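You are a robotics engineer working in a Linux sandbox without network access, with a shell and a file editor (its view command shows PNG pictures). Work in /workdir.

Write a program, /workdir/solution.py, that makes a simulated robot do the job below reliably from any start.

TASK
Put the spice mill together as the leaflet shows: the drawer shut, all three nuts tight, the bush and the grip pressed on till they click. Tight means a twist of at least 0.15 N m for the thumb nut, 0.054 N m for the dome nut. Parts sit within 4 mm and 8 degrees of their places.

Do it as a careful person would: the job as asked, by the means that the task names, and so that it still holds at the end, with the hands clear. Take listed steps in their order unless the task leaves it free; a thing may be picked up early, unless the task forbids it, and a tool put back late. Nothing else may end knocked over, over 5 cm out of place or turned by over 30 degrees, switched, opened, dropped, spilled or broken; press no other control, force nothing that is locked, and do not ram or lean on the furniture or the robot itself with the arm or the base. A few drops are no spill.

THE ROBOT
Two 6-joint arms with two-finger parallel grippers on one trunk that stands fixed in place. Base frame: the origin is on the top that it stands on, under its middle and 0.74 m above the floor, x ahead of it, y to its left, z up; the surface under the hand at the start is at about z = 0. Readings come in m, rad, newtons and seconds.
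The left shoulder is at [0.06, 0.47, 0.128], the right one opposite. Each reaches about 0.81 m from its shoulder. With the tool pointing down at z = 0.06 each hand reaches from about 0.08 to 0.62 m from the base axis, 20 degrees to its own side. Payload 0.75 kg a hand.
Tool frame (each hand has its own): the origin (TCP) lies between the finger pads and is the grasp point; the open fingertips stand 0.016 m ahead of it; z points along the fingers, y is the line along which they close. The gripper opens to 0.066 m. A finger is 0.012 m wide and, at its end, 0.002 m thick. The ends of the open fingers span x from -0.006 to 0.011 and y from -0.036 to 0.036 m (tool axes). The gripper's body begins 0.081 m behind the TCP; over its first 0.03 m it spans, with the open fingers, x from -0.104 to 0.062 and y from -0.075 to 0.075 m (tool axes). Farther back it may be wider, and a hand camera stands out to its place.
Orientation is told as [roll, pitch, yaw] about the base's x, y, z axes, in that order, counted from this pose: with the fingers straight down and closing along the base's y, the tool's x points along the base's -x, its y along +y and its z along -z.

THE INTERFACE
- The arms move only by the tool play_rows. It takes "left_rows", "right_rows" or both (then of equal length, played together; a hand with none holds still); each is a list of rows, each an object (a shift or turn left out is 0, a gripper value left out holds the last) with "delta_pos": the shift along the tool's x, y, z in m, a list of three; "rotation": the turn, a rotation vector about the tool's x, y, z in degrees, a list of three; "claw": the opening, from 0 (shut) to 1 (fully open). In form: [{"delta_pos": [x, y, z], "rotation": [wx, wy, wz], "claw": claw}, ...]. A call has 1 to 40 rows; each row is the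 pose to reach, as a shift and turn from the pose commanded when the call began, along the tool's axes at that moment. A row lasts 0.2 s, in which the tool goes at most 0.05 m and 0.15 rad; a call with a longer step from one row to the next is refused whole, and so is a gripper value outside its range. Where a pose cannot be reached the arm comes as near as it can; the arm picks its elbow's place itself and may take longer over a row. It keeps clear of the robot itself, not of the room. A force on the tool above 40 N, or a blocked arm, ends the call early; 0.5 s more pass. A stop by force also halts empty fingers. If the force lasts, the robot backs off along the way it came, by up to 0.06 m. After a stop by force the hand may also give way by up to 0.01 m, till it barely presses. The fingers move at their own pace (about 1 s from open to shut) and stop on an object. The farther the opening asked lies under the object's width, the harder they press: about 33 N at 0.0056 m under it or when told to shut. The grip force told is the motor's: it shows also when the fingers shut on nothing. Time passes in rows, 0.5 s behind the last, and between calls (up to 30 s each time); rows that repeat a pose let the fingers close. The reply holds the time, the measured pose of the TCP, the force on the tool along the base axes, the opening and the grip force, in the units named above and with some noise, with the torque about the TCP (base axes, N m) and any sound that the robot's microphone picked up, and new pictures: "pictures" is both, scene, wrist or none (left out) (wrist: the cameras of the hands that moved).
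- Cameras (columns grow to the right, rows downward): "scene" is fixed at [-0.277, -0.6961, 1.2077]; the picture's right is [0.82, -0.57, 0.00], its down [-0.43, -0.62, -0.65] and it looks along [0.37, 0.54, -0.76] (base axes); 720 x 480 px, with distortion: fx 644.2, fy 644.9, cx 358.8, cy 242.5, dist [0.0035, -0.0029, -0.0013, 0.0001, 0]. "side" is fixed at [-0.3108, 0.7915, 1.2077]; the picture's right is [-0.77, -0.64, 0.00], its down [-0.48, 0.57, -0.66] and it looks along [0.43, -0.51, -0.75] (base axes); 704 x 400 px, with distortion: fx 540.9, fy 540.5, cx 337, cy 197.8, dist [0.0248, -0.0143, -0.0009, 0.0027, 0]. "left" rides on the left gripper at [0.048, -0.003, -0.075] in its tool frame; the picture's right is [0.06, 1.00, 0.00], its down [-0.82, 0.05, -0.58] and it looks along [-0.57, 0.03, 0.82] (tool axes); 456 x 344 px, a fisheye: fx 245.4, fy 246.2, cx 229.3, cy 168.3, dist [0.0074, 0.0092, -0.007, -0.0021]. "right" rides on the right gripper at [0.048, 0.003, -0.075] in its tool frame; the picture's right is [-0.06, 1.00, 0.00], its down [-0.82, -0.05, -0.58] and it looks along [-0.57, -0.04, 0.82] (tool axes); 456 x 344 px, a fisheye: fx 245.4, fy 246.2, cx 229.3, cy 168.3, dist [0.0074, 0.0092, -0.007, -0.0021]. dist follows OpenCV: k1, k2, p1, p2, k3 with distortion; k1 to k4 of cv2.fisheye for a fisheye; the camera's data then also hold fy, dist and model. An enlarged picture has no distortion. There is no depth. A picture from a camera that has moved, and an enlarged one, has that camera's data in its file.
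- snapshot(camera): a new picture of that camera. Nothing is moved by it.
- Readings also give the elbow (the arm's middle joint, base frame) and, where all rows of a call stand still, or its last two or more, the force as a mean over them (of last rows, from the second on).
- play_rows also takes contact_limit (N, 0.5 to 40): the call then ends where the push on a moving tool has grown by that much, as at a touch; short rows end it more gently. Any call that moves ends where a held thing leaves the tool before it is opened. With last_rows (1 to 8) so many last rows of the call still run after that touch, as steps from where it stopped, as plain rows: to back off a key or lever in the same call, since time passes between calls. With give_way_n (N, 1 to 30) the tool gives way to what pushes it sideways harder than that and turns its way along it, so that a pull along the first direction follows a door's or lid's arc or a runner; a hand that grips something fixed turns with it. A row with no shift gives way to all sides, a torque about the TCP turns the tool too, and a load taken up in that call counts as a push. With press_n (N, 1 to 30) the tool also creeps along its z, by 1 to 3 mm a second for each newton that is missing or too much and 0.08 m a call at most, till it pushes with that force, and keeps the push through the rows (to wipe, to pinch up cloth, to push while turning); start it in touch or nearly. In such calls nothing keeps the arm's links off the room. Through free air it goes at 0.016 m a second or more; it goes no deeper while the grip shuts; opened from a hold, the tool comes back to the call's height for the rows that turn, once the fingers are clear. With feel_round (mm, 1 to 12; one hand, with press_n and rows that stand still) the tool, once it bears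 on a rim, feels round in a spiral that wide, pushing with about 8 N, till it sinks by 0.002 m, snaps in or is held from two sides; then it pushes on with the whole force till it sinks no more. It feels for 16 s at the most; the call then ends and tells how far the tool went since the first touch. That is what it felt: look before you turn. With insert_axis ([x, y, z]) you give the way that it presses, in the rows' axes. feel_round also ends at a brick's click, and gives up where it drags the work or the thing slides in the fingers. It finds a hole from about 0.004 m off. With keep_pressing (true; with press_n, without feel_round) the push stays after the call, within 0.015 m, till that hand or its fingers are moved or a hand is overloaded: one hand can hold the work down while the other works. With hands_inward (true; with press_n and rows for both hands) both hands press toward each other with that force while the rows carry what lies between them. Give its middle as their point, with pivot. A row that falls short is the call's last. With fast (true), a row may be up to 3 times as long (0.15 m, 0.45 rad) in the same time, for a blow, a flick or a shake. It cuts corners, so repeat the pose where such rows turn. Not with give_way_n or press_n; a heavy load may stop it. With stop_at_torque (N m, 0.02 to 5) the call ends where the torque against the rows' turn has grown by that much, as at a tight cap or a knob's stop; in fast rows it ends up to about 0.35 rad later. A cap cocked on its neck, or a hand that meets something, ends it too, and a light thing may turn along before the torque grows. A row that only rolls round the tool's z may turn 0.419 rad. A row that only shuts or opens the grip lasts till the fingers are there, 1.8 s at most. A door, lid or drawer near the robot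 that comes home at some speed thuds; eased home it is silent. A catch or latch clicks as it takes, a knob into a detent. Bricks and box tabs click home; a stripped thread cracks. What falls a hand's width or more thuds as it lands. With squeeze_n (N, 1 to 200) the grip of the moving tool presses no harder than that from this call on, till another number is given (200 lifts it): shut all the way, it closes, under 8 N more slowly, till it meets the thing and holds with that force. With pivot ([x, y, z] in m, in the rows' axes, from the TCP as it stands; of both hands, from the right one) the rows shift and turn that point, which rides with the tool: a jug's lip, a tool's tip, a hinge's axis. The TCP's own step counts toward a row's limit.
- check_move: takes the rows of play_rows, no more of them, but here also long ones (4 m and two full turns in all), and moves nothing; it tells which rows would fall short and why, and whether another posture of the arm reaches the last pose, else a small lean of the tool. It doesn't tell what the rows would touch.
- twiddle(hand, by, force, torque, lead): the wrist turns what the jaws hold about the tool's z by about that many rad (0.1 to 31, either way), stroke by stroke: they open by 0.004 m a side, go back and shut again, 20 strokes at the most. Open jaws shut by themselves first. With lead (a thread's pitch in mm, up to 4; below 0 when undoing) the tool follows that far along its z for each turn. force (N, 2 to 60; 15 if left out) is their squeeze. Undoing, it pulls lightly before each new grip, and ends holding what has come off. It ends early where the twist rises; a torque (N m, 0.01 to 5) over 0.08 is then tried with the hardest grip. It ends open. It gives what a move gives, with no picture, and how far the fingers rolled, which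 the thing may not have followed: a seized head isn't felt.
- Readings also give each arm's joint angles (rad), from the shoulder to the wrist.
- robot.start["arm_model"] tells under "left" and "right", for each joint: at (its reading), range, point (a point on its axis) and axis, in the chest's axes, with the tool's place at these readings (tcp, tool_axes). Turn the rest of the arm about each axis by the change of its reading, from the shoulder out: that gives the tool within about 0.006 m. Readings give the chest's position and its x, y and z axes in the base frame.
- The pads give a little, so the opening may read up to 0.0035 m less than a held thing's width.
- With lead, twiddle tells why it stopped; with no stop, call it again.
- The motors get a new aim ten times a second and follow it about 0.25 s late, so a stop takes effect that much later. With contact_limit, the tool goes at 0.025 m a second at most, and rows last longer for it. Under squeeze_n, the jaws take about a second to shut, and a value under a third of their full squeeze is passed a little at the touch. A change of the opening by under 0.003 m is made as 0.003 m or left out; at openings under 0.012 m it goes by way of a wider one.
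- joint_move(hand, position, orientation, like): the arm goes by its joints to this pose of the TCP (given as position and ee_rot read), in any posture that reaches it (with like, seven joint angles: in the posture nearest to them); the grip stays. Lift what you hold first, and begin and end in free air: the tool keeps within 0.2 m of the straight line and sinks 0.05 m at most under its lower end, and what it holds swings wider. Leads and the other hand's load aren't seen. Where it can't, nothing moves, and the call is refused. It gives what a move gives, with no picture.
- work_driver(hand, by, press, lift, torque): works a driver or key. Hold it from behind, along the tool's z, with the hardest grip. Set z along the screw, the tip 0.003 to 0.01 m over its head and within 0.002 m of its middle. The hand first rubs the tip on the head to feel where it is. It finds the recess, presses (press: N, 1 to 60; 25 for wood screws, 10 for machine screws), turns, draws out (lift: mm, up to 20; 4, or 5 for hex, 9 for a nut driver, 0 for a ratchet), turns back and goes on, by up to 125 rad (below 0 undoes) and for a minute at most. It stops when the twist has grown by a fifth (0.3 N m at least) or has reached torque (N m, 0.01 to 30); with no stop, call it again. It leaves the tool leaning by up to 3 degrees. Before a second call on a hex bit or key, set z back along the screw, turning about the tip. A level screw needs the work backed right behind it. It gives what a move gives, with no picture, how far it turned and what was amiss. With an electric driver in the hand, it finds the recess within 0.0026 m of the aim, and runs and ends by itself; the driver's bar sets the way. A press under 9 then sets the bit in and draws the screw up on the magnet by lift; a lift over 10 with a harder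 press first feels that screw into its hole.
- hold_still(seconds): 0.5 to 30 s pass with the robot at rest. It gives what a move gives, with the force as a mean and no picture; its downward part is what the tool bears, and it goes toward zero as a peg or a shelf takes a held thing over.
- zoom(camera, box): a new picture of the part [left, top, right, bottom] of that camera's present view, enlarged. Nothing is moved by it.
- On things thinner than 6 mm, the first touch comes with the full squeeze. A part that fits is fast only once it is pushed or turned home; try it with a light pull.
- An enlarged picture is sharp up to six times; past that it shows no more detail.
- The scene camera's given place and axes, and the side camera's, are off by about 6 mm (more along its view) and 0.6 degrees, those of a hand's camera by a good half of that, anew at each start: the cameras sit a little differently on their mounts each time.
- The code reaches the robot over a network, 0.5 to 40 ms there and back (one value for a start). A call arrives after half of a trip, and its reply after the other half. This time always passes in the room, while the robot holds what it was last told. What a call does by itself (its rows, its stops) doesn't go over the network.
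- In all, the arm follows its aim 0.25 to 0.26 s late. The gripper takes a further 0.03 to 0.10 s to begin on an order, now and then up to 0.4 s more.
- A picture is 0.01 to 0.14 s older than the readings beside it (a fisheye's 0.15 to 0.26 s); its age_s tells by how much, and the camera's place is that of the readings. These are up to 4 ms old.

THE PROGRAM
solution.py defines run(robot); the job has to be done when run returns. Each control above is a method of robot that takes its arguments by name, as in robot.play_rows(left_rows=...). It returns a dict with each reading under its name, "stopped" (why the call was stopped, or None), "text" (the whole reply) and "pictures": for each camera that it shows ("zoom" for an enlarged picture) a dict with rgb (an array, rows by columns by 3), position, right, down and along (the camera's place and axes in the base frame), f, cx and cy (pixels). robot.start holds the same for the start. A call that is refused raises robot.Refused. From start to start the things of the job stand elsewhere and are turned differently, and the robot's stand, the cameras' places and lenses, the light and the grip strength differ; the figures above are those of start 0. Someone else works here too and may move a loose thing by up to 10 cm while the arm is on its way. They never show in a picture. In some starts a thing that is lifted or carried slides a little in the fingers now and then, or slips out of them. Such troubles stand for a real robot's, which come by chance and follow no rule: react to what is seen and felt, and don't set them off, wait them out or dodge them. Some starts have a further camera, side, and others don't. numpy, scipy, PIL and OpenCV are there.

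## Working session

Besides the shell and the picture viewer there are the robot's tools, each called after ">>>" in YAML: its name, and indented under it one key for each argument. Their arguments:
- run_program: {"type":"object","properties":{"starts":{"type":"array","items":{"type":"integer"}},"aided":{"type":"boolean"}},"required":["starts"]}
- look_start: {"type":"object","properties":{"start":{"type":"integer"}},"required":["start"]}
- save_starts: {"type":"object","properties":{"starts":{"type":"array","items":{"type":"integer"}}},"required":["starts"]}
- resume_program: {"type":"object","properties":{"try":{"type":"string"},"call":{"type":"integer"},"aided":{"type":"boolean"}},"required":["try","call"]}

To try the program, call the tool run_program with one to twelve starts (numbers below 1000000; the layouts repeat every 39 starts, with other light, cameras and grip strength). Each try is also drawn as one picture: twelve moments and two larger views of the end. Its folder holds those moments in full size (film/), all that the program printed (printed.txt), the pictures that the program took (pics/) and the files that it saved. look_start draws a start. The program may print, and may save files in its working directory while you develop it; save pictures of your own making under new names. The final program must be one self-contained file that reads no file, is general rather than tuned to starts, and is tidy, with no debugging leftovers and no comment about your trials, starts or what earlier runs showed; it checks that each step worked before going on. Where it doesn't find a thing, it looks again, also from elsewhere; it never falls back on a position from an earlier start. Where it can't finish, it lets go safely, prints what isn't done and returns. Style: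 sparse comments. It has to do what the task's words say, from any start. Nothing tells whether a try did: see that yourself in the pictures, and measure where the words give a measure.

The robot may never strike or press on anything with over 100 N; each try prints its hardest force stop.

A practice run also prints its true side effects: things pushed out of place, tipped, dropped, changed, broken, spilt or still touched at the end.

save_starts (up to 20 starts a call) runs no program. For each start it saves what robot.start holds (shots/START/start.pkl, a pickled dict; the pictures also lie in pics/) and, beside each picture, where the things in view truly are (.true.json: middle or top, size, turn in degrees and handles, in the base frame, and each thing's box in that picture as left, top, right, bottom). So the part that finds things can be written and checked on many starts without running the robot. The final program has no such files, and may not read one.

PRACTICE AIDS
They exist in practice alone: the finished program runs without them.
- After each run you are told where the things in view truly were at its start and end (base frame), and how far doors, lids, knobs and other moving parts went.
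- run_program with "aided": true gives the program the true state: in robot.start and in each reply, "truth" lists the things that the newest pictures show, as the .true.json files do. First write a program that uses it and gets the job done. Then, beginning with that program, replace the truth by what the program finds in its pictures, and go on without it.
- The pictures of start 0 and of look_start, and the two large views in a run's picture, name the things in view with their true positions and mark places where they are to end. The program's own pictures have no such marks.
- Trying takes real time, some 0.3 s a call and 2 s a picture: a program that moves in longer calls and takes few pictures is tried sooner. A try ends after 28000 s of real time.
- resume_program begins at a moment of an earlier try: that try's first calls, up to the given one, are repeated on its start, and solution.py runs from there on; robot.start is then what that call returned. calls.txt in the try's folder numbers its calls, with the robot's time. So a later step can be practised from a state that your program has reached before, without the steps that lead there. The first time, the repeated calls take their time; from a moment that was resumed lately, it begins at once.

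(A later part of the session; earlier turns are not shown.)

```bash
cd /workdir && cat src/arm.py src/room.py
```

```text
# ---------------------------------------------------------------- arms

SHOULDER = {'left': np.array([0.06, 0.47, 0.128]), 'right': np.array([0.06, -0.47, 0.128])}
SIGN = {'left': -1, 'right': 1}
UPPER, FORE, WRIST, BEND = math.hypot(0.06, 0.3), 0.3, 0.1997, math.atan2(0.06, 0.3)
LOW = np.array([-2.9, -1.6, BEND + 0.1, -2.0, 0.15, -2.9])
HIGH = np.array([2.9, 1.15, 3.0, 2.0, 2.14, 2.9])
MOUNT = {'left': pose(rot(np.radians([-28.09, -26.46, 83.63])), [0.0479, -0.00295, -0.07475]),
         'right': pose(rot(np.radians([-26.87, -28.54, 90.21])), [0.0479, 0.0028, -0.0757])}
OPEN = 0.066
PAD = np.array([0.0023, 0.0, 0.016])


def links(side, q):
    """The tool's pose, the elbow, the wrist and the joints' axes."""
    s = SIGN[side]
    A = rz(s * q[0])
    elbow = SHOULDER[side] + A @ ry(q[1]) @ [0.06, 0, 0.3]
    B = A @ ry(q[1] + q[2])
    wrist = elbow + B[:, 2] * FORE
    C = B @ rz(s * q[3])
    R = C @ ry(q[4]) @ rz(s * q[5])
    axes = np.array([s * EZ, A[:, 1], A[:, 1], s * B[:, 2], C[:, 1], s * R[:, 2]])
    return pose(R, wrist + R[:, 2] * WRIST), elbow, wrist, axes


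def fk(side, q):
    return links(side, q)[0]


def jacobian(side, q, point):
    _, elbow, wrist, axes = links(side, q)
    on = np.array([SHOULDER[side], SHOULDER[side], elbow, wrist, wrist, wrist])
    return np.vstack([np.cross(axes, point - on).T, axes.T])


def ik(side, T):
    s = SIGN[side]
    w = T[:3, 3] - T[:3, 2] * WRIST - SHOULDER[side]
    h, r, d = bearing(w), math.hypot(w[0], w[1]), norm(w)
    if d > UPPER + FORE - 1e-4 or r < 0.06:
        return None
    q1 = math.atan2(r, w[2]) - math.acos((UPPER**2 + d * d - FORE**2) / (2 * UPPER * d)) - BEND
    q2 = math.pi - math.acos((UPPER**2 + FORE**2 - d * d) / (2 * UPPER * FORE)) + BEND
    M = (rz(h) @ ry(q1 + q2)).T @ T[:3, :3]
    q = np.array([s * h, q1, q2, s * bearing(M[:, 2]), math.acos(np.clip(M[2, 2], -1, 1)), s * math.atan2(M[2, 1], -M[2, 0])])
    return q if np.all(q >= LOW) and np.all(q <= HIGH) else None


def weight(side, q):
    """The torque of the arm's own weight on each joint."""
    T, elbow, wrist, axes = links(side, q)
    lumps = [(0.3 * SHOULDER[side] + 0.7 * elbow, 0.79), (0.4 * elbow + 0.6 * wrist, 0.73), (apply(T, [-0.008, 0, -0.1]), 0.72)]
    on = [SHOULDER[side], SHOULDER[side], elbow, wrist, wrist, wrist]
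    first = [0, 0, 1, 2, 2, 2]
    return np.array([9.81 * sum(m * ((p - o)[0] * a[1] - (p - o)[1] * a[0]) for p, m in lumps[k:]) for o, a, k in zip(on, axes, first)])


SAG = np.array([0, 2.8, 2.1, 0, 6.6, 0]) * 0.001
DRAG = np.array([2.2, 5.8, 8, 3, 2.7, 4]) * 0.001
DRAG_BY_LOAD = np.array([0, 1.0, 0, 0, 0, 0]) * 0.001
STIFFNESS = np.array([70, 320, 280, 75, 130, 10])
HOP = np.array([0, 0, 0.012])


def fingers(opening):
    """The two blades and their two carriers, as the camera sees them."""
    y = opening * 500 + 0.6
    carrier = ((27.8, -52), (26.4, -47.5), (22.7, -44.5), (-26.7, -52), (-21.7, -40), (16.3, -40), (-21.7, -85), (24.3, -85))
    blades = [Hull([(x, s * (y + t), 16) for x in (-2.9, 7.5) for t in (0, 1)]
                   + [(x, s * (y + t), -40) for x in (-20.2, 20.3) for t in (4.45, 21)]) for s in (1, -1)]
    return blades + [Hull([(x, s * (y + t), z) for x, z in carrier for t in (5.5, 22)]) for s in (1, -1)]


def root(H, mm, deg):
    return np.linalg.cholesky(np.linalg.inv(np.linalg.inv(H) + np.linalg.inv(info(mm, deg)))).T


class Arm:
    """Joint vectors are true angles, the readings plus self.zero; poses are in the room's frame."""

    def __init__(self, robot, side):
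        self.robot, self.side = robot, side
        self.base, self.zero, self.mount = np.eye(4), np.zeros(6), MOUNT[side]
        self.sent = self.wide = self.held = self.grasp = None
        self.mounts, self.sights = [], []
        self.take(robot.start)

    @property
    def q(self):
        return self.read + self.zero

    @property
    def aim(self):
        return self.sent + self.zero

    @property
    def T(self):
        return self.at(self.q)

    @property
    def camera(self):
        return self.T @ self.mount

    @property
    def wound(self):
        return SIGN[self.side] * self.q[5]

    def at(self, q):
        return self.base @ fk(self.side, q)

    def solve(self, T):
        return ik(self.side, inv(self.base) @ T)

    def heading(self, p):
        return bearing(np.asarray(p)[:2] - apply(self.base, SHOULDER[self.side])[:2])

    def take(self, reply):
        s = self.side
        q = np.delete(np.array(reply[s + '_joint angles'], float), 2)
        R = Rotation.from_euler('xyz', reply[s + '_ee_rot']).as_matrix() @ DOWN
        T = fk(s, q)
        w = np.array([1e4] * 3 + [1e3] * 3)
        e = np.r_[reply[s + '_position'] - T[:3, 3], rotvec(R @ T[:3, :3].T)] * w
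        J = jacobian(s, q, T[:3, 3]) * w[:, None]
        self.read = q + np.linalg.solve(J.T @ J + np.eye(6) / 0.0015**2, J.T @ e)
        self.opening = reply[s + '_opening']
        self.force, self.torque = np.array(reply[s + '_contact_force']), np.array(reply[s + '_torque'])
        self.stopped, self.text = reply['stopped'], reply['text']

    def lead(self, q, way):
        """How far the aim has to lie from q for joints that arrive there moving this way."""
        load = weight(self.side, q)
        return -SAG * load + way * (DRAG + DRAG_BY_LOAD * np.abs(load))

    def hold(self):
        """Aims at the present posture, so that the aim is known again."""
        self.sent = self.read + self.lead(self.q, 0)
        T = fk(self.side, self.sent)
        angles = Rotation.from_matrix(T[:3, :3] @ DOWN.T).as_euler('xyz')
        self.take(self.robot.joint_move(hand=self.side, position=T[:3, 3].tolist(), orientation=angles.tolist(),
                                        like=np.insert(self.sent, 2, 0).tolist()))

    def send(self, aims, speed=1.0, claw=None, rest=0, **options):
        """Plays the way through these joint aims; tells whether it got to the end."""
        path, last = [], self.sent
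        for aim in aims:
            aim = aim - self.zero
            probes = [fk(self.side, last + (aim - last) * t) for t in np.linspace(0, 1, 7)]
            steps = [offset(a, b) for a, b in zip(probes, probes[1:])]
            n = max(1, math.ceil(6 * max(max(norm(d[:3]) / 0.046, norm(d[3:]) / 0.14) for d in steps) / speed))
            path += [last + (aim - last) * (i + 1) / n for i in range(n)]
            last = aim
        path += [last] * rest
        while path:
            back = inv(fk(self.side, self.sent))
            rows = [back @ fk(self.side, q) for q in path[:40]]
            rows = [{'delta_pos': D[:3, 3].tolist(), 'rotation': np.degrees(rotvec(D[:3, :3])).tolist()} for D in rows]
            if claw is not None:
                rows[0]['claw'] = float(np.clip(claw / OPEN, 0, 1))
            self.take(self.robot.play_rows(**{self.side + '_rows': rows}, **options))
            if self.stopped:
                why = self.stopped
                self.hold()
                self.stopped = why
                return False
            self.sent, path = path[:40][-1], path[40:]
        return True

    def go(self, path, **options):
        """Moves through these postures, allowing for sag and friction."""
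        last, aims = self.q, [self.aim]
        for q in path:
            way = np.sign(q - last) * (np.abs(q - last) > 1e-4)
            aims.append(np.where(way == 0, aims[-1], q + self.lead(q, way)))
            last = q
        return self.send(aims[1:], **options)

    def relax(self):
        """Takes back the push on whatever the tool touches."""
        q = self.q
        self.send([np.clip(self.aim, q + self.lead(q, -0.7), q + self.lead(q, 0.7))], speed=0.3)

    def error(self, T, point):
        """What a point of the tool lacks in place and attitude, along the room's axes."""
        now = self.T
        return apply(T, point) - apply(now, point), rotvec(T[:3, :3] @ now[:3, :3].T)

    def sway(self, moves, point, **options):
        """Takes the aim through these shifts and turns about a point of the tool, each counted from where it is now."""
        C = self.base @ fk(self.side, self.sent)
        pivot = apply(C, point)
        aims = [self.solve(shift(*pivot + step) @ pose(rot(turn)) @ shift(*-pivot) @ C) for step, turn in moves]
        if any(q is None for q in aims):
            raise Trouble('a pose is out of reach')
        return self.send([q + self.zero for q in aims], **options)

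    def nudge(self, step, turn=(0, 0, 0), point=PAD, via=(), **options):
        return self.sway([(step + d, turn) for d in (*via, 0)], point, **options)

    def push(self, force, point=PAD):
        """Bears with this force on what a point of the tool touches."""
        q = self.q
        torque = jacobian(self.side, q, apply(fk(self.side, q), point))[:3].T @ (force @ self.base[:3, :3])
        return self.send([q + self.lead(q, 0) + torque / STIFFNESS], speed=0.25, rest=1)

    def settle(self, T, point=PAD, mm=0.5, deg=1.0, hop=HOP):
        """Closes in on T. Each correction comes with a hop, so that the joints' friction always acts the same way."""
        for k in range(16):
            step, turn = self.error(T, point)
            slack = 1 + 0.1 * k
            square = norm(turn / deg) < slack * DEG
            if square and norm(step / mm) < slack * MM:
                return True
            if not self.nudge(step * [0.7, 0.7, 0.6], turn * (0 if square else 0.7), point, [hop]):
                break
        return False

    def line(self, T, start=None):
        """The postures along a straight way to T."""
        start = self.T if start is None else start
        d = offset(start, T)
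        n = max(1, math.ceil(max(norm(d[:3]) / 0.02, norm(d[3:]) / 0.14)))
        path = [self.solve(moved(start, d * (i + 1) / n)) for i in range(n)]
        if any(q is None for q in path):
            raise Trouble('a pose is out of reach')
        return path

    def claw(self, opening, **options):
        self.send([self.aim], claw=opening, **options)

    def roll(self, angle, speed=2.8, **options):
        """Turns the wrist clockwise, after the fingers have done what the options ask."""
        return self.send([self.aim, self.aim + np.eye(6)[5] * SIGN[self.side] * angle], speed, **options)

    def wait(self, seconds=0.5):
        self.take(self.robot.hold_still(seconds=seconds))

    def hand(self):
        return fingers(self.opening), inv(self.mount)

    def snapshot(self):
        self.wide = View(self.robot.snapshot(camera=self.side)['pictures'][self.side])
        return self.wide

    def zoom(self, points, margin=0.0):
        """An enlarged picture that holds these points of the room."""
        P = apply(inv(self.camera), points)
        px = self.wide.pixels(P)
        lo, hi = px.min(0), px.max(0)
        size = np.array([self.wide.w, self.wide.h]) - 1
        scale = self.wide.f[0] / norm(P.mean(0))
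        half = np.clip((hi - lo) / 2 + margin * scale, max(0.045 * scale, 28), None)
        half = np.minimum(np.maximum(half, 0.7 * half.max()), size / 2)
        mid = np.clip((lo + hi) / 2, half, size - half)
        box = np.r_[mid - half, mid + half].round().astype(int).tolist()
        return View(self.robot.zoom(camera=self.side, box=box)['pictures']['zoom'])

    def gaze(self, target, azimuth, slant, distance, roll=0.0):
        """The tool pose whose camera sees the target in the upper half of its picture."""
        R = attitude(azimuth, slant - 22 * DEG, roll)
        eye = np.asarray(target) - distance * R @ ry(-22 * DEG) @ EZ
        return pose(R, eye - R @ self.mount[:3, 3])

    def see_fingers(self, view):
        """Measures how the camera sits on the hand from the outline of the open fingers."""
        shape, nominal = fingers(self.opening), inv(MOUNT[self.side])
        blades, carriers, fits = shape[:2], shape[2:], []
        for dz in np.arange(-12, 13, 4) * MM:
            T0 = shift(z=-dz) @ nominal
            T = pose(T0[:3, :3], coarse(view, blades, T0, [(carriers, T0)], 35, 2)[0][:3, 3])
            fits.append(refine(view, blades, T, (nominal, info(6, 0.4)), [(carriers, T)], (6, 3, 2), only=True))
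        self.mounts.append(max(fits, key=lambda fit: fit[2]))
        best = sorted(self.mounts, key=lambda fit: -fit[2])[:3]
        self.mount = moved(MOUNT[self.side], np.median([offset(MOUNT[self.side], inv(T)) for T, _, _ in best], 0))
        self.finger_fit = inv(self.mount), root(best[0][1], 0.3, 0.2)

    def calibrate(self, nominal):
        """Fits base, joint zeros and camera mount to the sights of the mill; returns the sights' misfits."""
        S = shift(*SHOULDER[self.side])
        spread = np.r_[np.array([20, 20, 3]) * MM, np.array([0.3, 0.3, 3, 0.2, 0.2, 3, 2, 5]) * DEG, [5 * MM] * 3, [0.4 * DEG] * 3]

        def misfit(x):
            self.base, self.zero = nominal @ moved(S, x[:6]) @ inv(S), np.r_[0, x[6:11]]
            self.mount = moved(MOUNT[self.side], x[11:])
            rows = [A @ offset(T, inv(self.at(read + self.zero) @ self.mount)) for read, T, A in self.sights]
            return np.concatenate([*rows, self.finger_fit[1] @ offset(self.finger_fit[0], inv(self.mount)), x / spread])

        x = np.zeros(17)
        for k in range(7):
            r = misfit(x)
            J = np.stack([misfit(x + 1e-6 * e) - r for e in np.eye(17)], 1) / 1e-6
            w = np.r_[1 / np.sqrt(1 + r[:-17]**2 / (4 if k > 1 else 1e4)), np.ones(17)]
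            x = x - np.linalg.solve((J.T * w) @ J, J.T @ (w * r))
        return np.linalg.norm(misfit(x)[:6 * len(self.sights)].reshape(-1, 6), axis=1)


# ---------------------------------------------------------------- clearance

def finger_points():
    rows = []
    for z in (16, 10, 3, -5, -14, -23, -32, -42, -54, -67, -80):
        t = min(1.2, (16 - z) / 56)
        half, inner, outer = 5.5 + 15 * t, 0.6 + 4 * t, min(2 + 20 * t, 23)
        rows += [(2.3 * max(0, 1 - t) + x, y, z) for x in np.linspace(-half, half, 3 if t < 0.5 else 5) for y in (inner, outer)]
    return np.array(rows) * MM


FINGER = finger_points()
PALM = np.array([(x, y, -96, 16) for x in (-9, 9) for y in range(-60, 61, 20)]
                + [(50, 0, -84, 15), (32, 0, -96, 10), (-86, 0, -116, 31), (-45, 0, -130, 20)]
                + [(0, 0, z, 40) for z in (-135, -170, -200)]) * MM


def hand_balls(opening):
    """The hand as rows of x, y, z and radius in the tool's frame."""
    F = as_balls(FINGER + [0, opening / 2, 0])
    return np.vstack([F, F * [1, -1, 1, 1], PALM])


class Block:
    """An obstacle: a box, or a cylinder along its z where no y is given (mm)."""

    def __init__(self, x, y, z, at=(0, 0), T=np.eye(4)):
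        self.round = y is None
        x, y = ((-x, x), (-x, x)) if self.round else (x, y)
        spans = np.array([x, y, z], float) * MM
        self.half = (spans[:, 1] - spans[:, 0]) / 2
        self.T = T @ pose(None, spans.mean(1) + np.r_[at, 0] * MM)

    def placed(self, T):
        other = Block.__new__(Block)
        other.round, other.half, other.T = self.round, self.half, T @ self.T
        return other

    def distance(self, P):
        L = np.abs((P - self.T[:3, 3]) @ self.T[:3, :3])
        d = np.c_[np.hypot(L[:, 0], L[:, 1]), L[:, 2]] - self.half[1:] if self.round else L - self.half
        return np.linalg.norm(np.maximum(d, 0), axis=1) + np.minimum(d.max(1), 0)

    def points(self):
        x, y, z = (np.linspace(-h, h, math.ceil(h / 0.008) + 1) for h in self.half)
        a = np.arange(12) * math.pi / 6
        flat = np.c_[np.cos(a), np.sin(a)] * x[-1] if self.round else itertools.product(x, y)
        return apply(self.T, [(*p, h) for p in flat for h in z])


def as_balls(P):
    return np.c_[P, np.zeros(len(P))]


def clearance(balls, blocks, enough=0.04):
    """The least gap between balls and blocks, as far as it is under enough."""
    P, r = balls[:, :3], balls[:, 3]
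    apart = np.linalg.norm(P - np.array([b.T[:3, 3] for b in blocks])[:, None], axis=2) - r
    apart -= np.linalg.norm([b.half for b in blocks], axis=1)[:, None]
    least = enough
    for i in np.flatnonzero(apart.min(1) < enough):
        near = apart[i] < least
        if near.any():
            least = min(least, (blocks[i].distance(P[near]) - r[near]).min())
    return least


def bar(a, b, radius):
    axis = unit(b - a)
    turn = rz(bearing(axis)) @ ry(math.acos(np.clip(axis[2], -1, 1)))
    return Block(radius, None, (-radius / 2, norm(b - a) / MM + radius / 2), T=pose(turn, a))


def arm_balls(arm, q, hand):
    T, elbow, wrist, _ = links(arm.side, q)
    T, (elbow, wrist) = arm.base @ T, apply(arm.base, [elbow, wrist])
    t = np.linspace(0, 1, 7)[:, None]
    return np.vstack([np.c_[apply(T, hand[:, :3]), hand[:, 3]], np.c_[elbow + (wrist - elbow) * t, np.full(7, 0.045)]])


def arm_blocks(arm):
    _, elbow, wrist, _ = links(arm.side, arm.q)
    shoulder, elbow, wrist = apply(arm.base, [SHOULDER[arm.side], elbow, wrist])
    reach = arm.opening * 500 + 24
    hand = [Block((-28, 28), (-reach, reach), (-81, -30)), Block((-16, 18), (12 - reach, reach - 12), (-30, 16)),
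            Block((-117, 66), (-31, 31), (-148, -68)), Block((-26, 26), (-76, 76), (-112, -80)), Block(42, None, (-240, -110))]
    return [bar(shoulder, elbow, 70), bar(elbow, wrist, 48)] + [b.placed(arm.T) for b in hand]


TABLE = Block((-2000, 2000), (-2000, 2000), (-500, 0))
FIXTURES = [Block(54, None, (0, 80)), Block(36, None, (0, 700), T=pose(ry(-20 * DEG))),
            *(Block(r, None, z, 1000 * p[:2]) for p in SHOULDER.values() for r, z in ((108, (0, 22)), (62, (0, 170))))]


def route(arm, goal, blocks, hand, margin=0.02):
    """Postures that take the arm to the goal, clear of the blocks."""
    start = arm.q
    gap = lambda q: clearance(arm_balls(arm, q, hand), blocks, margin)
    ends = [(arm.at(q)[:3, 3], gap(q) - 0.002) for q in (start, goal)]
    length = lambda a, b: np.abs(a - b) @ [0.5, 0.5, 0.4, 0.15, 0.2, 0.1]

    def free(a, b):
        for t in np.linspace(0, 1, math.ceil(length(a, b) / 0.02) + 2)[1:-1]:
            q = a + (b - a) * t
            p = arm.at(q)[:3, 3]
            if gap(q) < min(margin, *(least + 0.2 * norm(p - end) for end, least in ends)):
                return False
        return True

    if free(start, goal):
        return [goal]
    chance = np.random.default_rng(0)
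    raised = [arm.solve(shift(z=h) @ arm.at(q)) for q in (start, goal) for h in (0.03, 0.07, 0.13)]
    mixed = [start + (goal - start) * chance.random() + chance.normal(0, [0.2, 0.35, 0.3, 0.15, 0.3, 0.15]) for _ in range(150)]
    vias = [q for q in raised + mixed if q is not None and np.all(q > LOW) and np.all(q < HIGH) and gap(q) >= margin]
    vias.sort(key=lambda q: length(start, q) + length(q, goal))
    outs, ins = [], []
    for via in vias:
        out, back = free(start, via), free(via, goal)
        if out and back:
            return [via, goal]
        pairs = [(via, b) for b in ins[:8]] if out else [(a, via) for a in outs[:8]] if back else []
        for a, b in pairs:
            if free(a, b):
                return [a, b, goal]
        (outs if out else ins if back else []).append(via)
    raise Trouble('no free way for the %s arm' % arm.side)
```

```bash
cd /workdir && cat src/parts.py src/scene.py
```

```text
# ---------------------------------------------------------------- the parts

POSTS = (62, -62)
LENGTH = 0.137
ACROSS = (85, -85, 95, -95, 110, -110, 125, -125, 140, -140)
FRAME = [box((-58, 58), (-79, 79), (76, 88)), tube(23.1, 28, 88, 94.5)]
FRAME += [Lathe([(0, 88), (6.85, 88), (6.85, 132.3), (2.7, 132.3), (2.7, 150.4), (1.7, 151.4), (0, 151.4)], (0, y, 0), soft=(4, 5)) for y in POSTS]
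FRAME += [box((-49.7, 46), (s * 30.9, s * 57.2), (12, 76)) for s in (1, -1)]
FRAME += [Lathe([(0, 12), (4, 12), (4, 14.4), (0, 14.4)], (x, y, 0), soft=(2,)) for x in (48.5, -54.2) for y in (72, -72)]
PLINTH = [box((-67, 61), (-84, 84), (0, 12))]
FRAME_BLOCKS = [Block((-67, 61), (-84, 84), (0, 14)), Block((-51, 47), (-58, 58), (0, 88)), Block((-58, 58), (-79, 79), (76, 88)),
                Block(28, None, (88, 94.5))] + [Block(r, None, (88, z), (0, y)) for y in POSTS for r, z in ((7, 132.3), (3, 151.4))]


def turns(n):
    return [pose(rz(2 * math.pi * i / n)) for i in range(n)]


def pinch(point, R, depth):
    """The tool's pose that has the point (mm) so deep between the fingertips."""
    return pose(R, np.array(point) * MM - R @ (PAD - depth * MM * EZ))


def astride(point, floor, best, azimuth=0, leans=(0, 5, 10, 15, 20, 25, 30, 40)):
    """Grasps from above with the fingertips just over the floor, each with a cost."""
    return [(pinch(point, attitude(azimuth * DEG, lean * DEG), (point[2] - floor - 5.2 * abs(math.sin(lean * DEG))) / math.cos(lean * DEG)),
             abs(lean - best) / 10) for lean in leans]


def coaxial(height, floor):
    """Grasps of a nut in which the wrist's axis runs through its middle."""
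    return [(G @ shift(PAD[0]), 4 * cost) for G, cost in astride((0, 0, height), floor, 0, leans=(0, 3, 5, 7, 9, 12))]


def crosswise(heights, depths, best, leans=(-70, -60, -50, -40, -30, 40, 50, 60, 70, 80)):
    """Grasps of a part that lies on its side; the leans are those of the tool once the part is upright."""
    return [(pinch((0, 0, z), attitude(0, lean * DEG), depth), abs((lean if best < 90 else abs(lean)) - best) / 15 + i / 2 + j / 2)
            for lean in leans for i, z in enumerate(heights) for j, depth in enumerate(depths)]


def lying(tilt, middle, height):
    return shift(z=height * MM) @ pose(ry(tilt * DEG)) @ shift(z=-middle * MM)


class Kind:
    """A sort of part. Its grasps suit its seat; those in also serve only to move it on the table."""

    def __init__(self, name, shape, blocks, width, grasps, also=(), rest=np.eye(4), round=True):
        self.name, self.shape, self.blocks, self.width, self.grasps = name, shape, blocks, width * MM, grasps
        self.holds = [*grasps, *also]
        self.rest, self.round = rest, round
        self.points = np.vstack([b.points() for b in blocks])
        self.middle = (self.points.min(0) + self.points.max(0)) / 2
        self.radius = np.linalg.norm(self.points - self.middle, axis=1).max()


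def turned(name, profile, width, grasps, soft=(), **more):
    r, z = np.max(profile, 0)
    more.setdefault('blocks', [Block(r, None, (0, z))])
    return Kind(name, [Lathe(profile, soft=soft)], width=width, grasps=grasps, **more)


DRAWER = Kind(
    'drawer',
    [box((-7.3, 0), (-31.7, 31.7), (0.3, 41.7)), box((82, 86), (-25.7, 25.7), (0, 34)), box((0, 84), (-25.7, 25.7), (0, 3)),
     Lathe([(0, 0), (5.1, 0), (5.1, 8.4), (10.5, 11.4), (10.5, 19.6), (9, 21.1), (0, 21.1)], (-7.3, 0, 22.2), ry(-90 * DEG), soft=(4, 5))]
    + [Hull([(x, s * y, z) for x, y in ((0, 29.6), (77, 29.6), (86, 26.9), (86, 25.7), (0, 25.7)) for z in (0, 36.2)]) for s in (1, -1)],
    [Block((-8, 0), (-32, 32), (0, 42)), Block((0, 86), (-29.6, 29.6), (0, 36.2)), Block((-28.5, -8), (-10.5, 10.5), (12, 33))],
    20, astride((-23, 0, 22.2), 10, 20), round=False)
SPINDLE = turned(
    'spindle', [(0, 0), (2.2, 0), (3.5, 1.8), (3.5, 21), (14.8, 21), (6.9, 43.1), (4.95, 43.1), (4.95, 115), (4.2, 115), (4.2, 127),
                (3.1, 127), (3.1, 136), (2.1, 137), (0, 137)], 9.6, crosswise((90, 105, 75), (5, 3), -50), soft=(2, 7, 8, 11),
    blocks=[Block(3.5, None, (0, 21)), Block(14.8, None, (21, 28)), Block(11, None, (28, 43)), Block(5, None, (43, 137))],
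    rest=lying(96, 68.5, 10.6), also=crosswise((60, 80), (4,), 90, ACROSS))
RING = turned('ring', [(16.9, 0), (23, 0), (23, 18.8), (16.9, 18.8)], 45, astride((0, 0, 14.5), 8.5, 25))
HOPPER = turned(
    'hopper', [(23.9, 0), (26.2, 0), (26.2, 14.1), (39.3, 35.2), (36.65, 35.2), (23.9, 14)], 2.5,
    [(pinch((-34.1, 0, 29), attitude(0, 32 * DEG, s * 90 * DEG) @ ry(a * DEG), 8), abs(a) / 20) for s in (1, -1) for a in (0, -20, 20)],
    blocks=[Block(26.2, None, (0, 15)), Block(33, None, (15, 26)), Block(39.3, None, (26, 35.3))])
BRIDGE = Kind(
    'bridge',
    [tube(7.76, 13.9, 0, 10.8)] + [s for k in (1, -1) for s in (tube(3.74, 11, 0, 8.9, (k * 62, 0, 0)), box((k * 12, k * 53.6), (-7.5, 7.5), (0, 8.85)))],
    [Block((-62, 62), (-7.5, 7.5), (0, 9)), Block(13.9, None, (0, 11)), Block(11, None, (0, 9), (62, 0)), Block(11, None, (0, 9), (-62, 0))],
    15, astride((-26, 0, 6), 1.5, 20) + [(G, cost + 3) for G, cost in astride((30, 0, 6), 1.5, 0, leans=(0, -10))], round=False)
THUMB_NUT = turned('thumb nut', [(3.4, 0), (7, 0), (7, 4.8), (13.4, 4.8), (13.4, 14), (3.4, 14)], 26.5, coaxial(9.5, 4.5),
                   also=astride((0, 0, 9.5), 4, 15, leans=(15, 25, 40)))
BUSH = turned('bush', [(5.3, 0), (7.5, 0), (7.5, 7.7), (12.55, 7.7), (12.55, 16.6), (5.3, 16.6)], 24.5, astride((0, 0, 13), 8.5, 10))
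SPACER = turned('spacer', [(5.6, 0), (10, 0), (10, 11), (6.6, 11), (5.6, 9.8)], 19.5, astride((0, 0, 7), 1.5, 10))
COLLAR = turned('collar', [(5.65, 0), (20, 0), (20, 8.6), (6.65, 8.6), (5.65, 7.4)], 39, astride((0, 0, 5.5), 1.5, 10))
CRANK = Kind(
    'crank',
    [Lathe([(0, 0), (11.95, 0), (11.95, 11.3), (0, 11.3)]), box((-3.8, 3.8), (-3.8, 3.8), (11.2, 11.32)), box((10, 73), (-5.6, 5.6), (0, 7.95)),
     Lathe([(0, 0), (9.95, 0), (9.95, 8), (3, 8), (3, 23), (2, 24), (0, 24)], (80.3, 0, 0), soft=(4,))],
    [Block(12, None, (0, 11.3)), Block((0, 80), (-5.6, 5.6), (0, 8)), Block(10, None, (0, 8), (80.3, 0)), Block(3, None, (0, 24), (80.3, 0))],
    23, astride((0, 0, 7), 2.5, 10, leans=(-20, -10, 0, 5, 10, 15, 20, 30)), round=False)
DOME_NUT = turned('dome nut', [(0, 0), (10.8, 0), (10.8, 12), (9, 12), (9, 14.2), (6.6, 17.5), (0, 19)], 21.5, coaxial(7.5, 2),
                  soft=(4, 5), also=astride((0, 0, 7.5), 2, 15, leans=(15, 25, 40)))
GRIP = turned('grip', [(2.8, 0), (11, 0), (12.3, 13.3), (14.2, 26.2), (11.3, 33.4), (0, 33.4), (0, 15), (2.8, 15)], 27.6,
              crosswise((24,), (7, 4), -50), soft=(2, 3), rest=lying(84.5, 17, 11.8), also=crosswise((24,), (6,), 90, ACROSS))
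WOOD = Kind('spindle block', [box((-35, 35), (-35, 35), (0, 22))], [Block((-35, 35), (-35, 35), (0, 22))], 70, [], round=False)
KINDS = [DRAWER, SPINDLE, RING, HOPPER, BRIDGE, THUMB_NUT, BUSH, SPACER, COLLAR, CRANK, DOME_NUT, GRIP, WOOD]


class Part:
    def __init__(self, kind, T):
        self.kind, self.T = kind, T
        self.fitted = False

    @property
    def middle(self):
        return apply(self.T, self.kind.middle)

    def blocks(self):
        return [b.placed(self.T) for b in self.kind.blocks]


# ---------------------------------------------------------------- seeing

HEART = np.array([0, 0, 0.07])


def post(arm, heading, reach, height, lean=0.0):
    """A posture by the hand's bearing from its own shoulder, counted toward the other arm (degrees)."""
    a = heading * DEG * SIGN[arm.side]
    place = [*(SHOULDER[arm.side][:2] + reach * np.array([math.cos(a), math.sin(a)])), height]
    return ik(arm.side, pose(attitude(a, lean * DEG), place))


def fit(view, shape, T, others, mm, deg, R, reach=0):
    """Fits a pose known to within mm and deg along the axes in which R is its attitude."""
    start = T
    if reach:
        start = pose(T[:3, :3], coarse(view, shape, T, others, reach * MM * view.f[0] / norm(T[:3, 3]))[0][:3, 3])
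    return refine(view, shape, start, (T, info(np.array(mm), np.array(deg), R)), others, (10, 6, 4, 3))


def flats(view, T):
    """For each degree of turn, how clearly the upper edges of the spindle's square show round the pose T."""
    eye, scores = unit(inv(T)[:2, 3]), np.zeros(90)
    out, along = np.meshgrid(np.arange(2.6, 4.7, 0.1), np.arange(-3, 3.1, 0.25), indexing='ij')
    P = np.c_[out.ravel(), along.ravel(), np.zeros(out.size)] * MM
    for a in range(360):
        R = rz(a * DEG)
        profile = view.sample(view.log, view.pixels(apply(T, P @ R.T))).reshape(*out.shape, 3).mean(1)
        scores[a % 90] += (np.diff(profile, axis=0)**2).sum() * np.clip((R[:2, 0] @ eye - 0.2) / 0.3, 0, 1)
    return scores / scores.mean()


def seek_frame(view, T0, others):
    """The mill's frame in a picture, from a guess that may be some centimetres and degrees off."""
    shape, up = FRAME + PLINTH, T0[:3, 2]
    for reach in (140, 50):
        tries = [coarse(view, shape, pose(rz(a), (0, 0, dz)) @ T0, others, reach)
                 for dz in (-0.025, 0, 0.025) for a in np.arange(-2, 3) * 0.06]
        T = max(tries, key=lambda t: t[1])[0]
        seen, guessed = apply(T, HEART), apply(T0, HEART)
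        T0 = shift(*seen * (guessed @ up) / (seen @ up) - guessed) @ T0
    for size, scale in ((1, 3), (1, 3), (0.5, 2), (0.5, 2)):
        C = shift(*apply(T, HEART))
        moves = [np.zeros(6)] + [s * size * d for d in np.diag([0, 0, 0.015, 0.07, 0.07, 0.035])[2:] for s in (1, -1)]
        T = max((coarse(view, shape, moved(C, d) @ inv(C) @ T, others, 16, scale) for d in moves), key=lambda t: t[1])[0]
    return refine(view, FRAME, T, (T0, info(30, 6)), others, (8, 6, 4, 3, 2))


class Scene:
    """What is known of the room. Once the mill is found, its frame is the room's."""

    def __init__(self, robot):
        self.arms = [Arm(robot, side) for side in ('left', 'right')]
        self.origin = np.eye(4)
        self.parts, self.fixed, self.square = [], list(FIXTURES), np.zeros(90)

    def other(self, arm):
        return self.arms[arm is self.arms[0]]

    def obstacles(self, skip=()):
        return self.fixed + [b for p in self.parts if p not in skip for b in p.blocks()]

    def blocks(self, arm):
        return self.obstacles([arm.held]) + arm_blocks(self.other(arm))

    def seen_free(self, P):
        return np.ones(len(P), bool)

    def bodies(self, arm, skip=None):
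        """All that can hide something from the arm's camera."""
        C = inv(arm.camera)
        near = [p for p in self.parts if p is not skip and norm(p.middle - arm.T[:3, 3]) < 0.3]
        return [arm.hand(), (FRAME + PLINTH, C)] + [(p.kind.shape, C @ self.place(p)) for p in near]

    def place(self, part):
        return next((arm.T @ inv(arm.grasp) for arm in self.arms if arm.held is part), part.T)

    def travel(self, arm, q, **options):
        hand = hand_balls(max(arm.opening, options.get('claw', 0)))
        if arm.held:
            hand = np.vstack([hand, as_balls(apply(inv(arm.grasp), arm.held.kind.points))])
        for _ in range(3):
            if arm.go(route(arm, q, self.blocks(arm) + [TABLE], hand), rest=1, **options):
                return
            if arm.held and arm.opening < arm.held.kind.width / 2:
                break
        raise Trouble('the %s arm was stopped: %s' % (arm.side, arm.stopped))

    def park(self, arm):
        self.travel(arm, post(arm, 0, 0.2, 0.27))

    def dark_patch(self, arm):
        """Where on the table the arm's picture shows the most dark wood."""
        x, y = np.meshgrid(np.arange(0.1, 0.6, 0.01), np.arange(-0.45, 0.45, 0.01))
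        P = np.c_[x.ravel(), y.ravel(), np.full(x.size, 0.06)]
        px = arm.wide.pixels(apply(inv(arm.camera), P))
        colour = arm.wide.sample(arm.wide.log, px)[:, 0]
        colour -= np.median(arm.wide.log[:100, 100:-100], (0, 1))
        dark = (colour[:, 1] < -0.35) & (colour[:, 0] - colour[:, 1] > 0.08) & arm.wide.inside(px)
        mass = cv2.GaussianBlur(dark.reshape(x.shape).astype(np.float32), (0, 0), 4)
        return mass.max(), P[mass.argmax()] * [1, 1, 0]

    def find_mill(self):
        for heading in (60, 35, 80):
            found = []
            for arm in self.arms:
                self.travel(arm, post(arm, heading, 0.22, 0.28, 18))
                arm.see_fingers(arm.snapshot())
                mass, spot = self.dark_patch(arm)
                found.append((mass / norm(spot - SHOULDER[arm.side]), spot, arm))
            for _, spot, arm in sorted(found, key=lambda f: -f[0]):
                q = arm.solve(arm.gaze(spot + HEART, arm.heading(spot), 45 * DEG, 0.33))
                if q is None:
                    continue
                self.travel(arm, q)
                T, _, score = seek_frame(arm.zoom([spot + HEART], 0.15), inv(arm.camera) @ shift(*spot), [arm.hand()])
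                if score > 0.22:
                    W = arm.camera @ T
                    return pose(rz(bearing(W[:3, 0])), W[:3, 3] * [1, 1, 0])
        raise Trouble('the mill was not found')

    def calibrate(self, arm):
        """Looks at the mill from several sides to learn the arm's true geometry."""
        shots = []
        for swing, slant, distance, roll in ((0, 45, 0.32, 0), (-25, 45, 0.3, 17), (25, 45, 0.3, -17), (0, 65, 0.33, 0), (0, 28, 0.28, 0),
                                             (-12, 35, 0.26, -30), (12, 58, 0.26, 30), (0, 55, 0.38, 0), (-15, 60, 0.38, 0)):
            q = arm.solve(arm.gaze(HEART, arm.heading(HEART) + swing * DEG, slant * DEG, distance, roll * DEG))
            if q is None or clearance(arm_balls(arm, q, hand_balls(OPEN)), self.blocks(arm) + [TABLE]) < 0.03:
                continue
            self.travel(arm, q)
            if len(arm.mounts) < 4:
                arm.see_fingers(arm.snapshot())
            view = arm.zoom([HEART], 0.135)
            T, H, score = seek_frame(view, inv(arm.camera), [arm.hand()])
            if score > 0.22:
                shots.append((arm.read, view))
                arm.sights.append((arm.read, T, root(H, 0.25, 0.1)))
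                arm.calibrate(self.origin)
            if len(shots) == 6:
                break
        if len(shots) < 3:
            raise Trouble('the %s camera does not see the mill well enough' % arm.side)
        arm.sights = []
        for read, view in shots:
            T = inv(arm.at(read + arm.zero) @ arm.mount)
            T, H, _ = refine(view, FRAME, T, (T, info(20, 4)), [arm.hand()], (6, 4, 3, 2))
            arm.sights.append((read, T, root(H, 0.25, 0.1)))
        arm.calibrate(self.origin)

    def anchor(self, origin):
        self.origin = origin
        self.fixed = [b.placed(origin) for b in FIXTURES] + FRAME_BLOCKS

    def settle_in(self):
        for arm in self.arms:
            arm.hold()
        self.anchor(inv(self.find_mill()))
        for arm in self.arms:
            arm.base = self.origin
        for arm in self.arms:
            self.park(self.other(arm))
            self.calibrate(arm)
        left, right = (apply(arm.base, SHOULDER[arm.side]) for arm in self.arms)
        self.anchor(pose(rz(bearing(left - right) - math.pi / 2), (left + right) * [0.5, 0.5, 0]) @ shift(-SHOULDER['left'][0]))
        self.park(self.arms[1])

    def sight(self, arm, part, reach=12):
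        """Measures a loose part's place anew; tells how well the picture shows it."""
        view = arm.zoom(apply(part.T, part.kind.points), (reach + 4) * MM)
        tilt = 3 if part.T[2, 2] < 0.9 else 0.2
        T, _, score = fit(view, part.kind.shape, inv(arm.camera) @ part.T, self.bodies(arm, part),
                          (10, 10, 0.3), (tilt, tilt, 10), part.T[:3, :3], reach)
        if score > 0.13:
            part.T = arm.camera @ T
        return score

    def sight_frame(self, arm, point):
        """The correction that the mill's frame, seen round this point, asks for."""
        T0 = inv(arm.camera)
        T, _, score = fit(arm.zoom([point], 0.09), FRAME, T0, self.bodies(arm)[:1] + self.bodies(arm)[2:], (0.7, 0.7, 0.3), (0.1, 0.1, 0.3), np.eye(3))
        return arm.camera @ T if score > 0.27 else np.eye(4)

    def sight_spindle(self, arm, spindle, play):
        """Finds how the spindle leans, its tip being within play (mm) of where it was."""
        C, others = inv(arm.camera), self.bodies(arm, spindle)
        view = arm.zoom(apply(spindle.T, [(0, 0, 0.1), (0, 0, LENGTH)]), (play + 10) * MM)
        grid = np.arange(-(play // 4), play // 4 + 1) * 4
        leans = [moved(spindle.T, np.r_[0, 0, 0, x, y, 0] * MM / LENGTH) for x in grid for y in grid if math.hypot(x, y) <= play]
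        leans.sort(key=lambda T: -coarse(view, SPINDLE.shape, C @ T, others, 6)[1])
        prior = C @ spindle.T, info(np.array([0.5, 0.5, 0.3]), np.array([play / 3, play / 3, 1]))
        T, _, score = max((refine(view, SPINDLE.shape, C @ T, prior, others, (10, 6, 4, 3)) for T in leans[:3]), key=lambda r: r[2])
        if score > 0.12:
            spindle.T = arm.camera @ T
        return view
```

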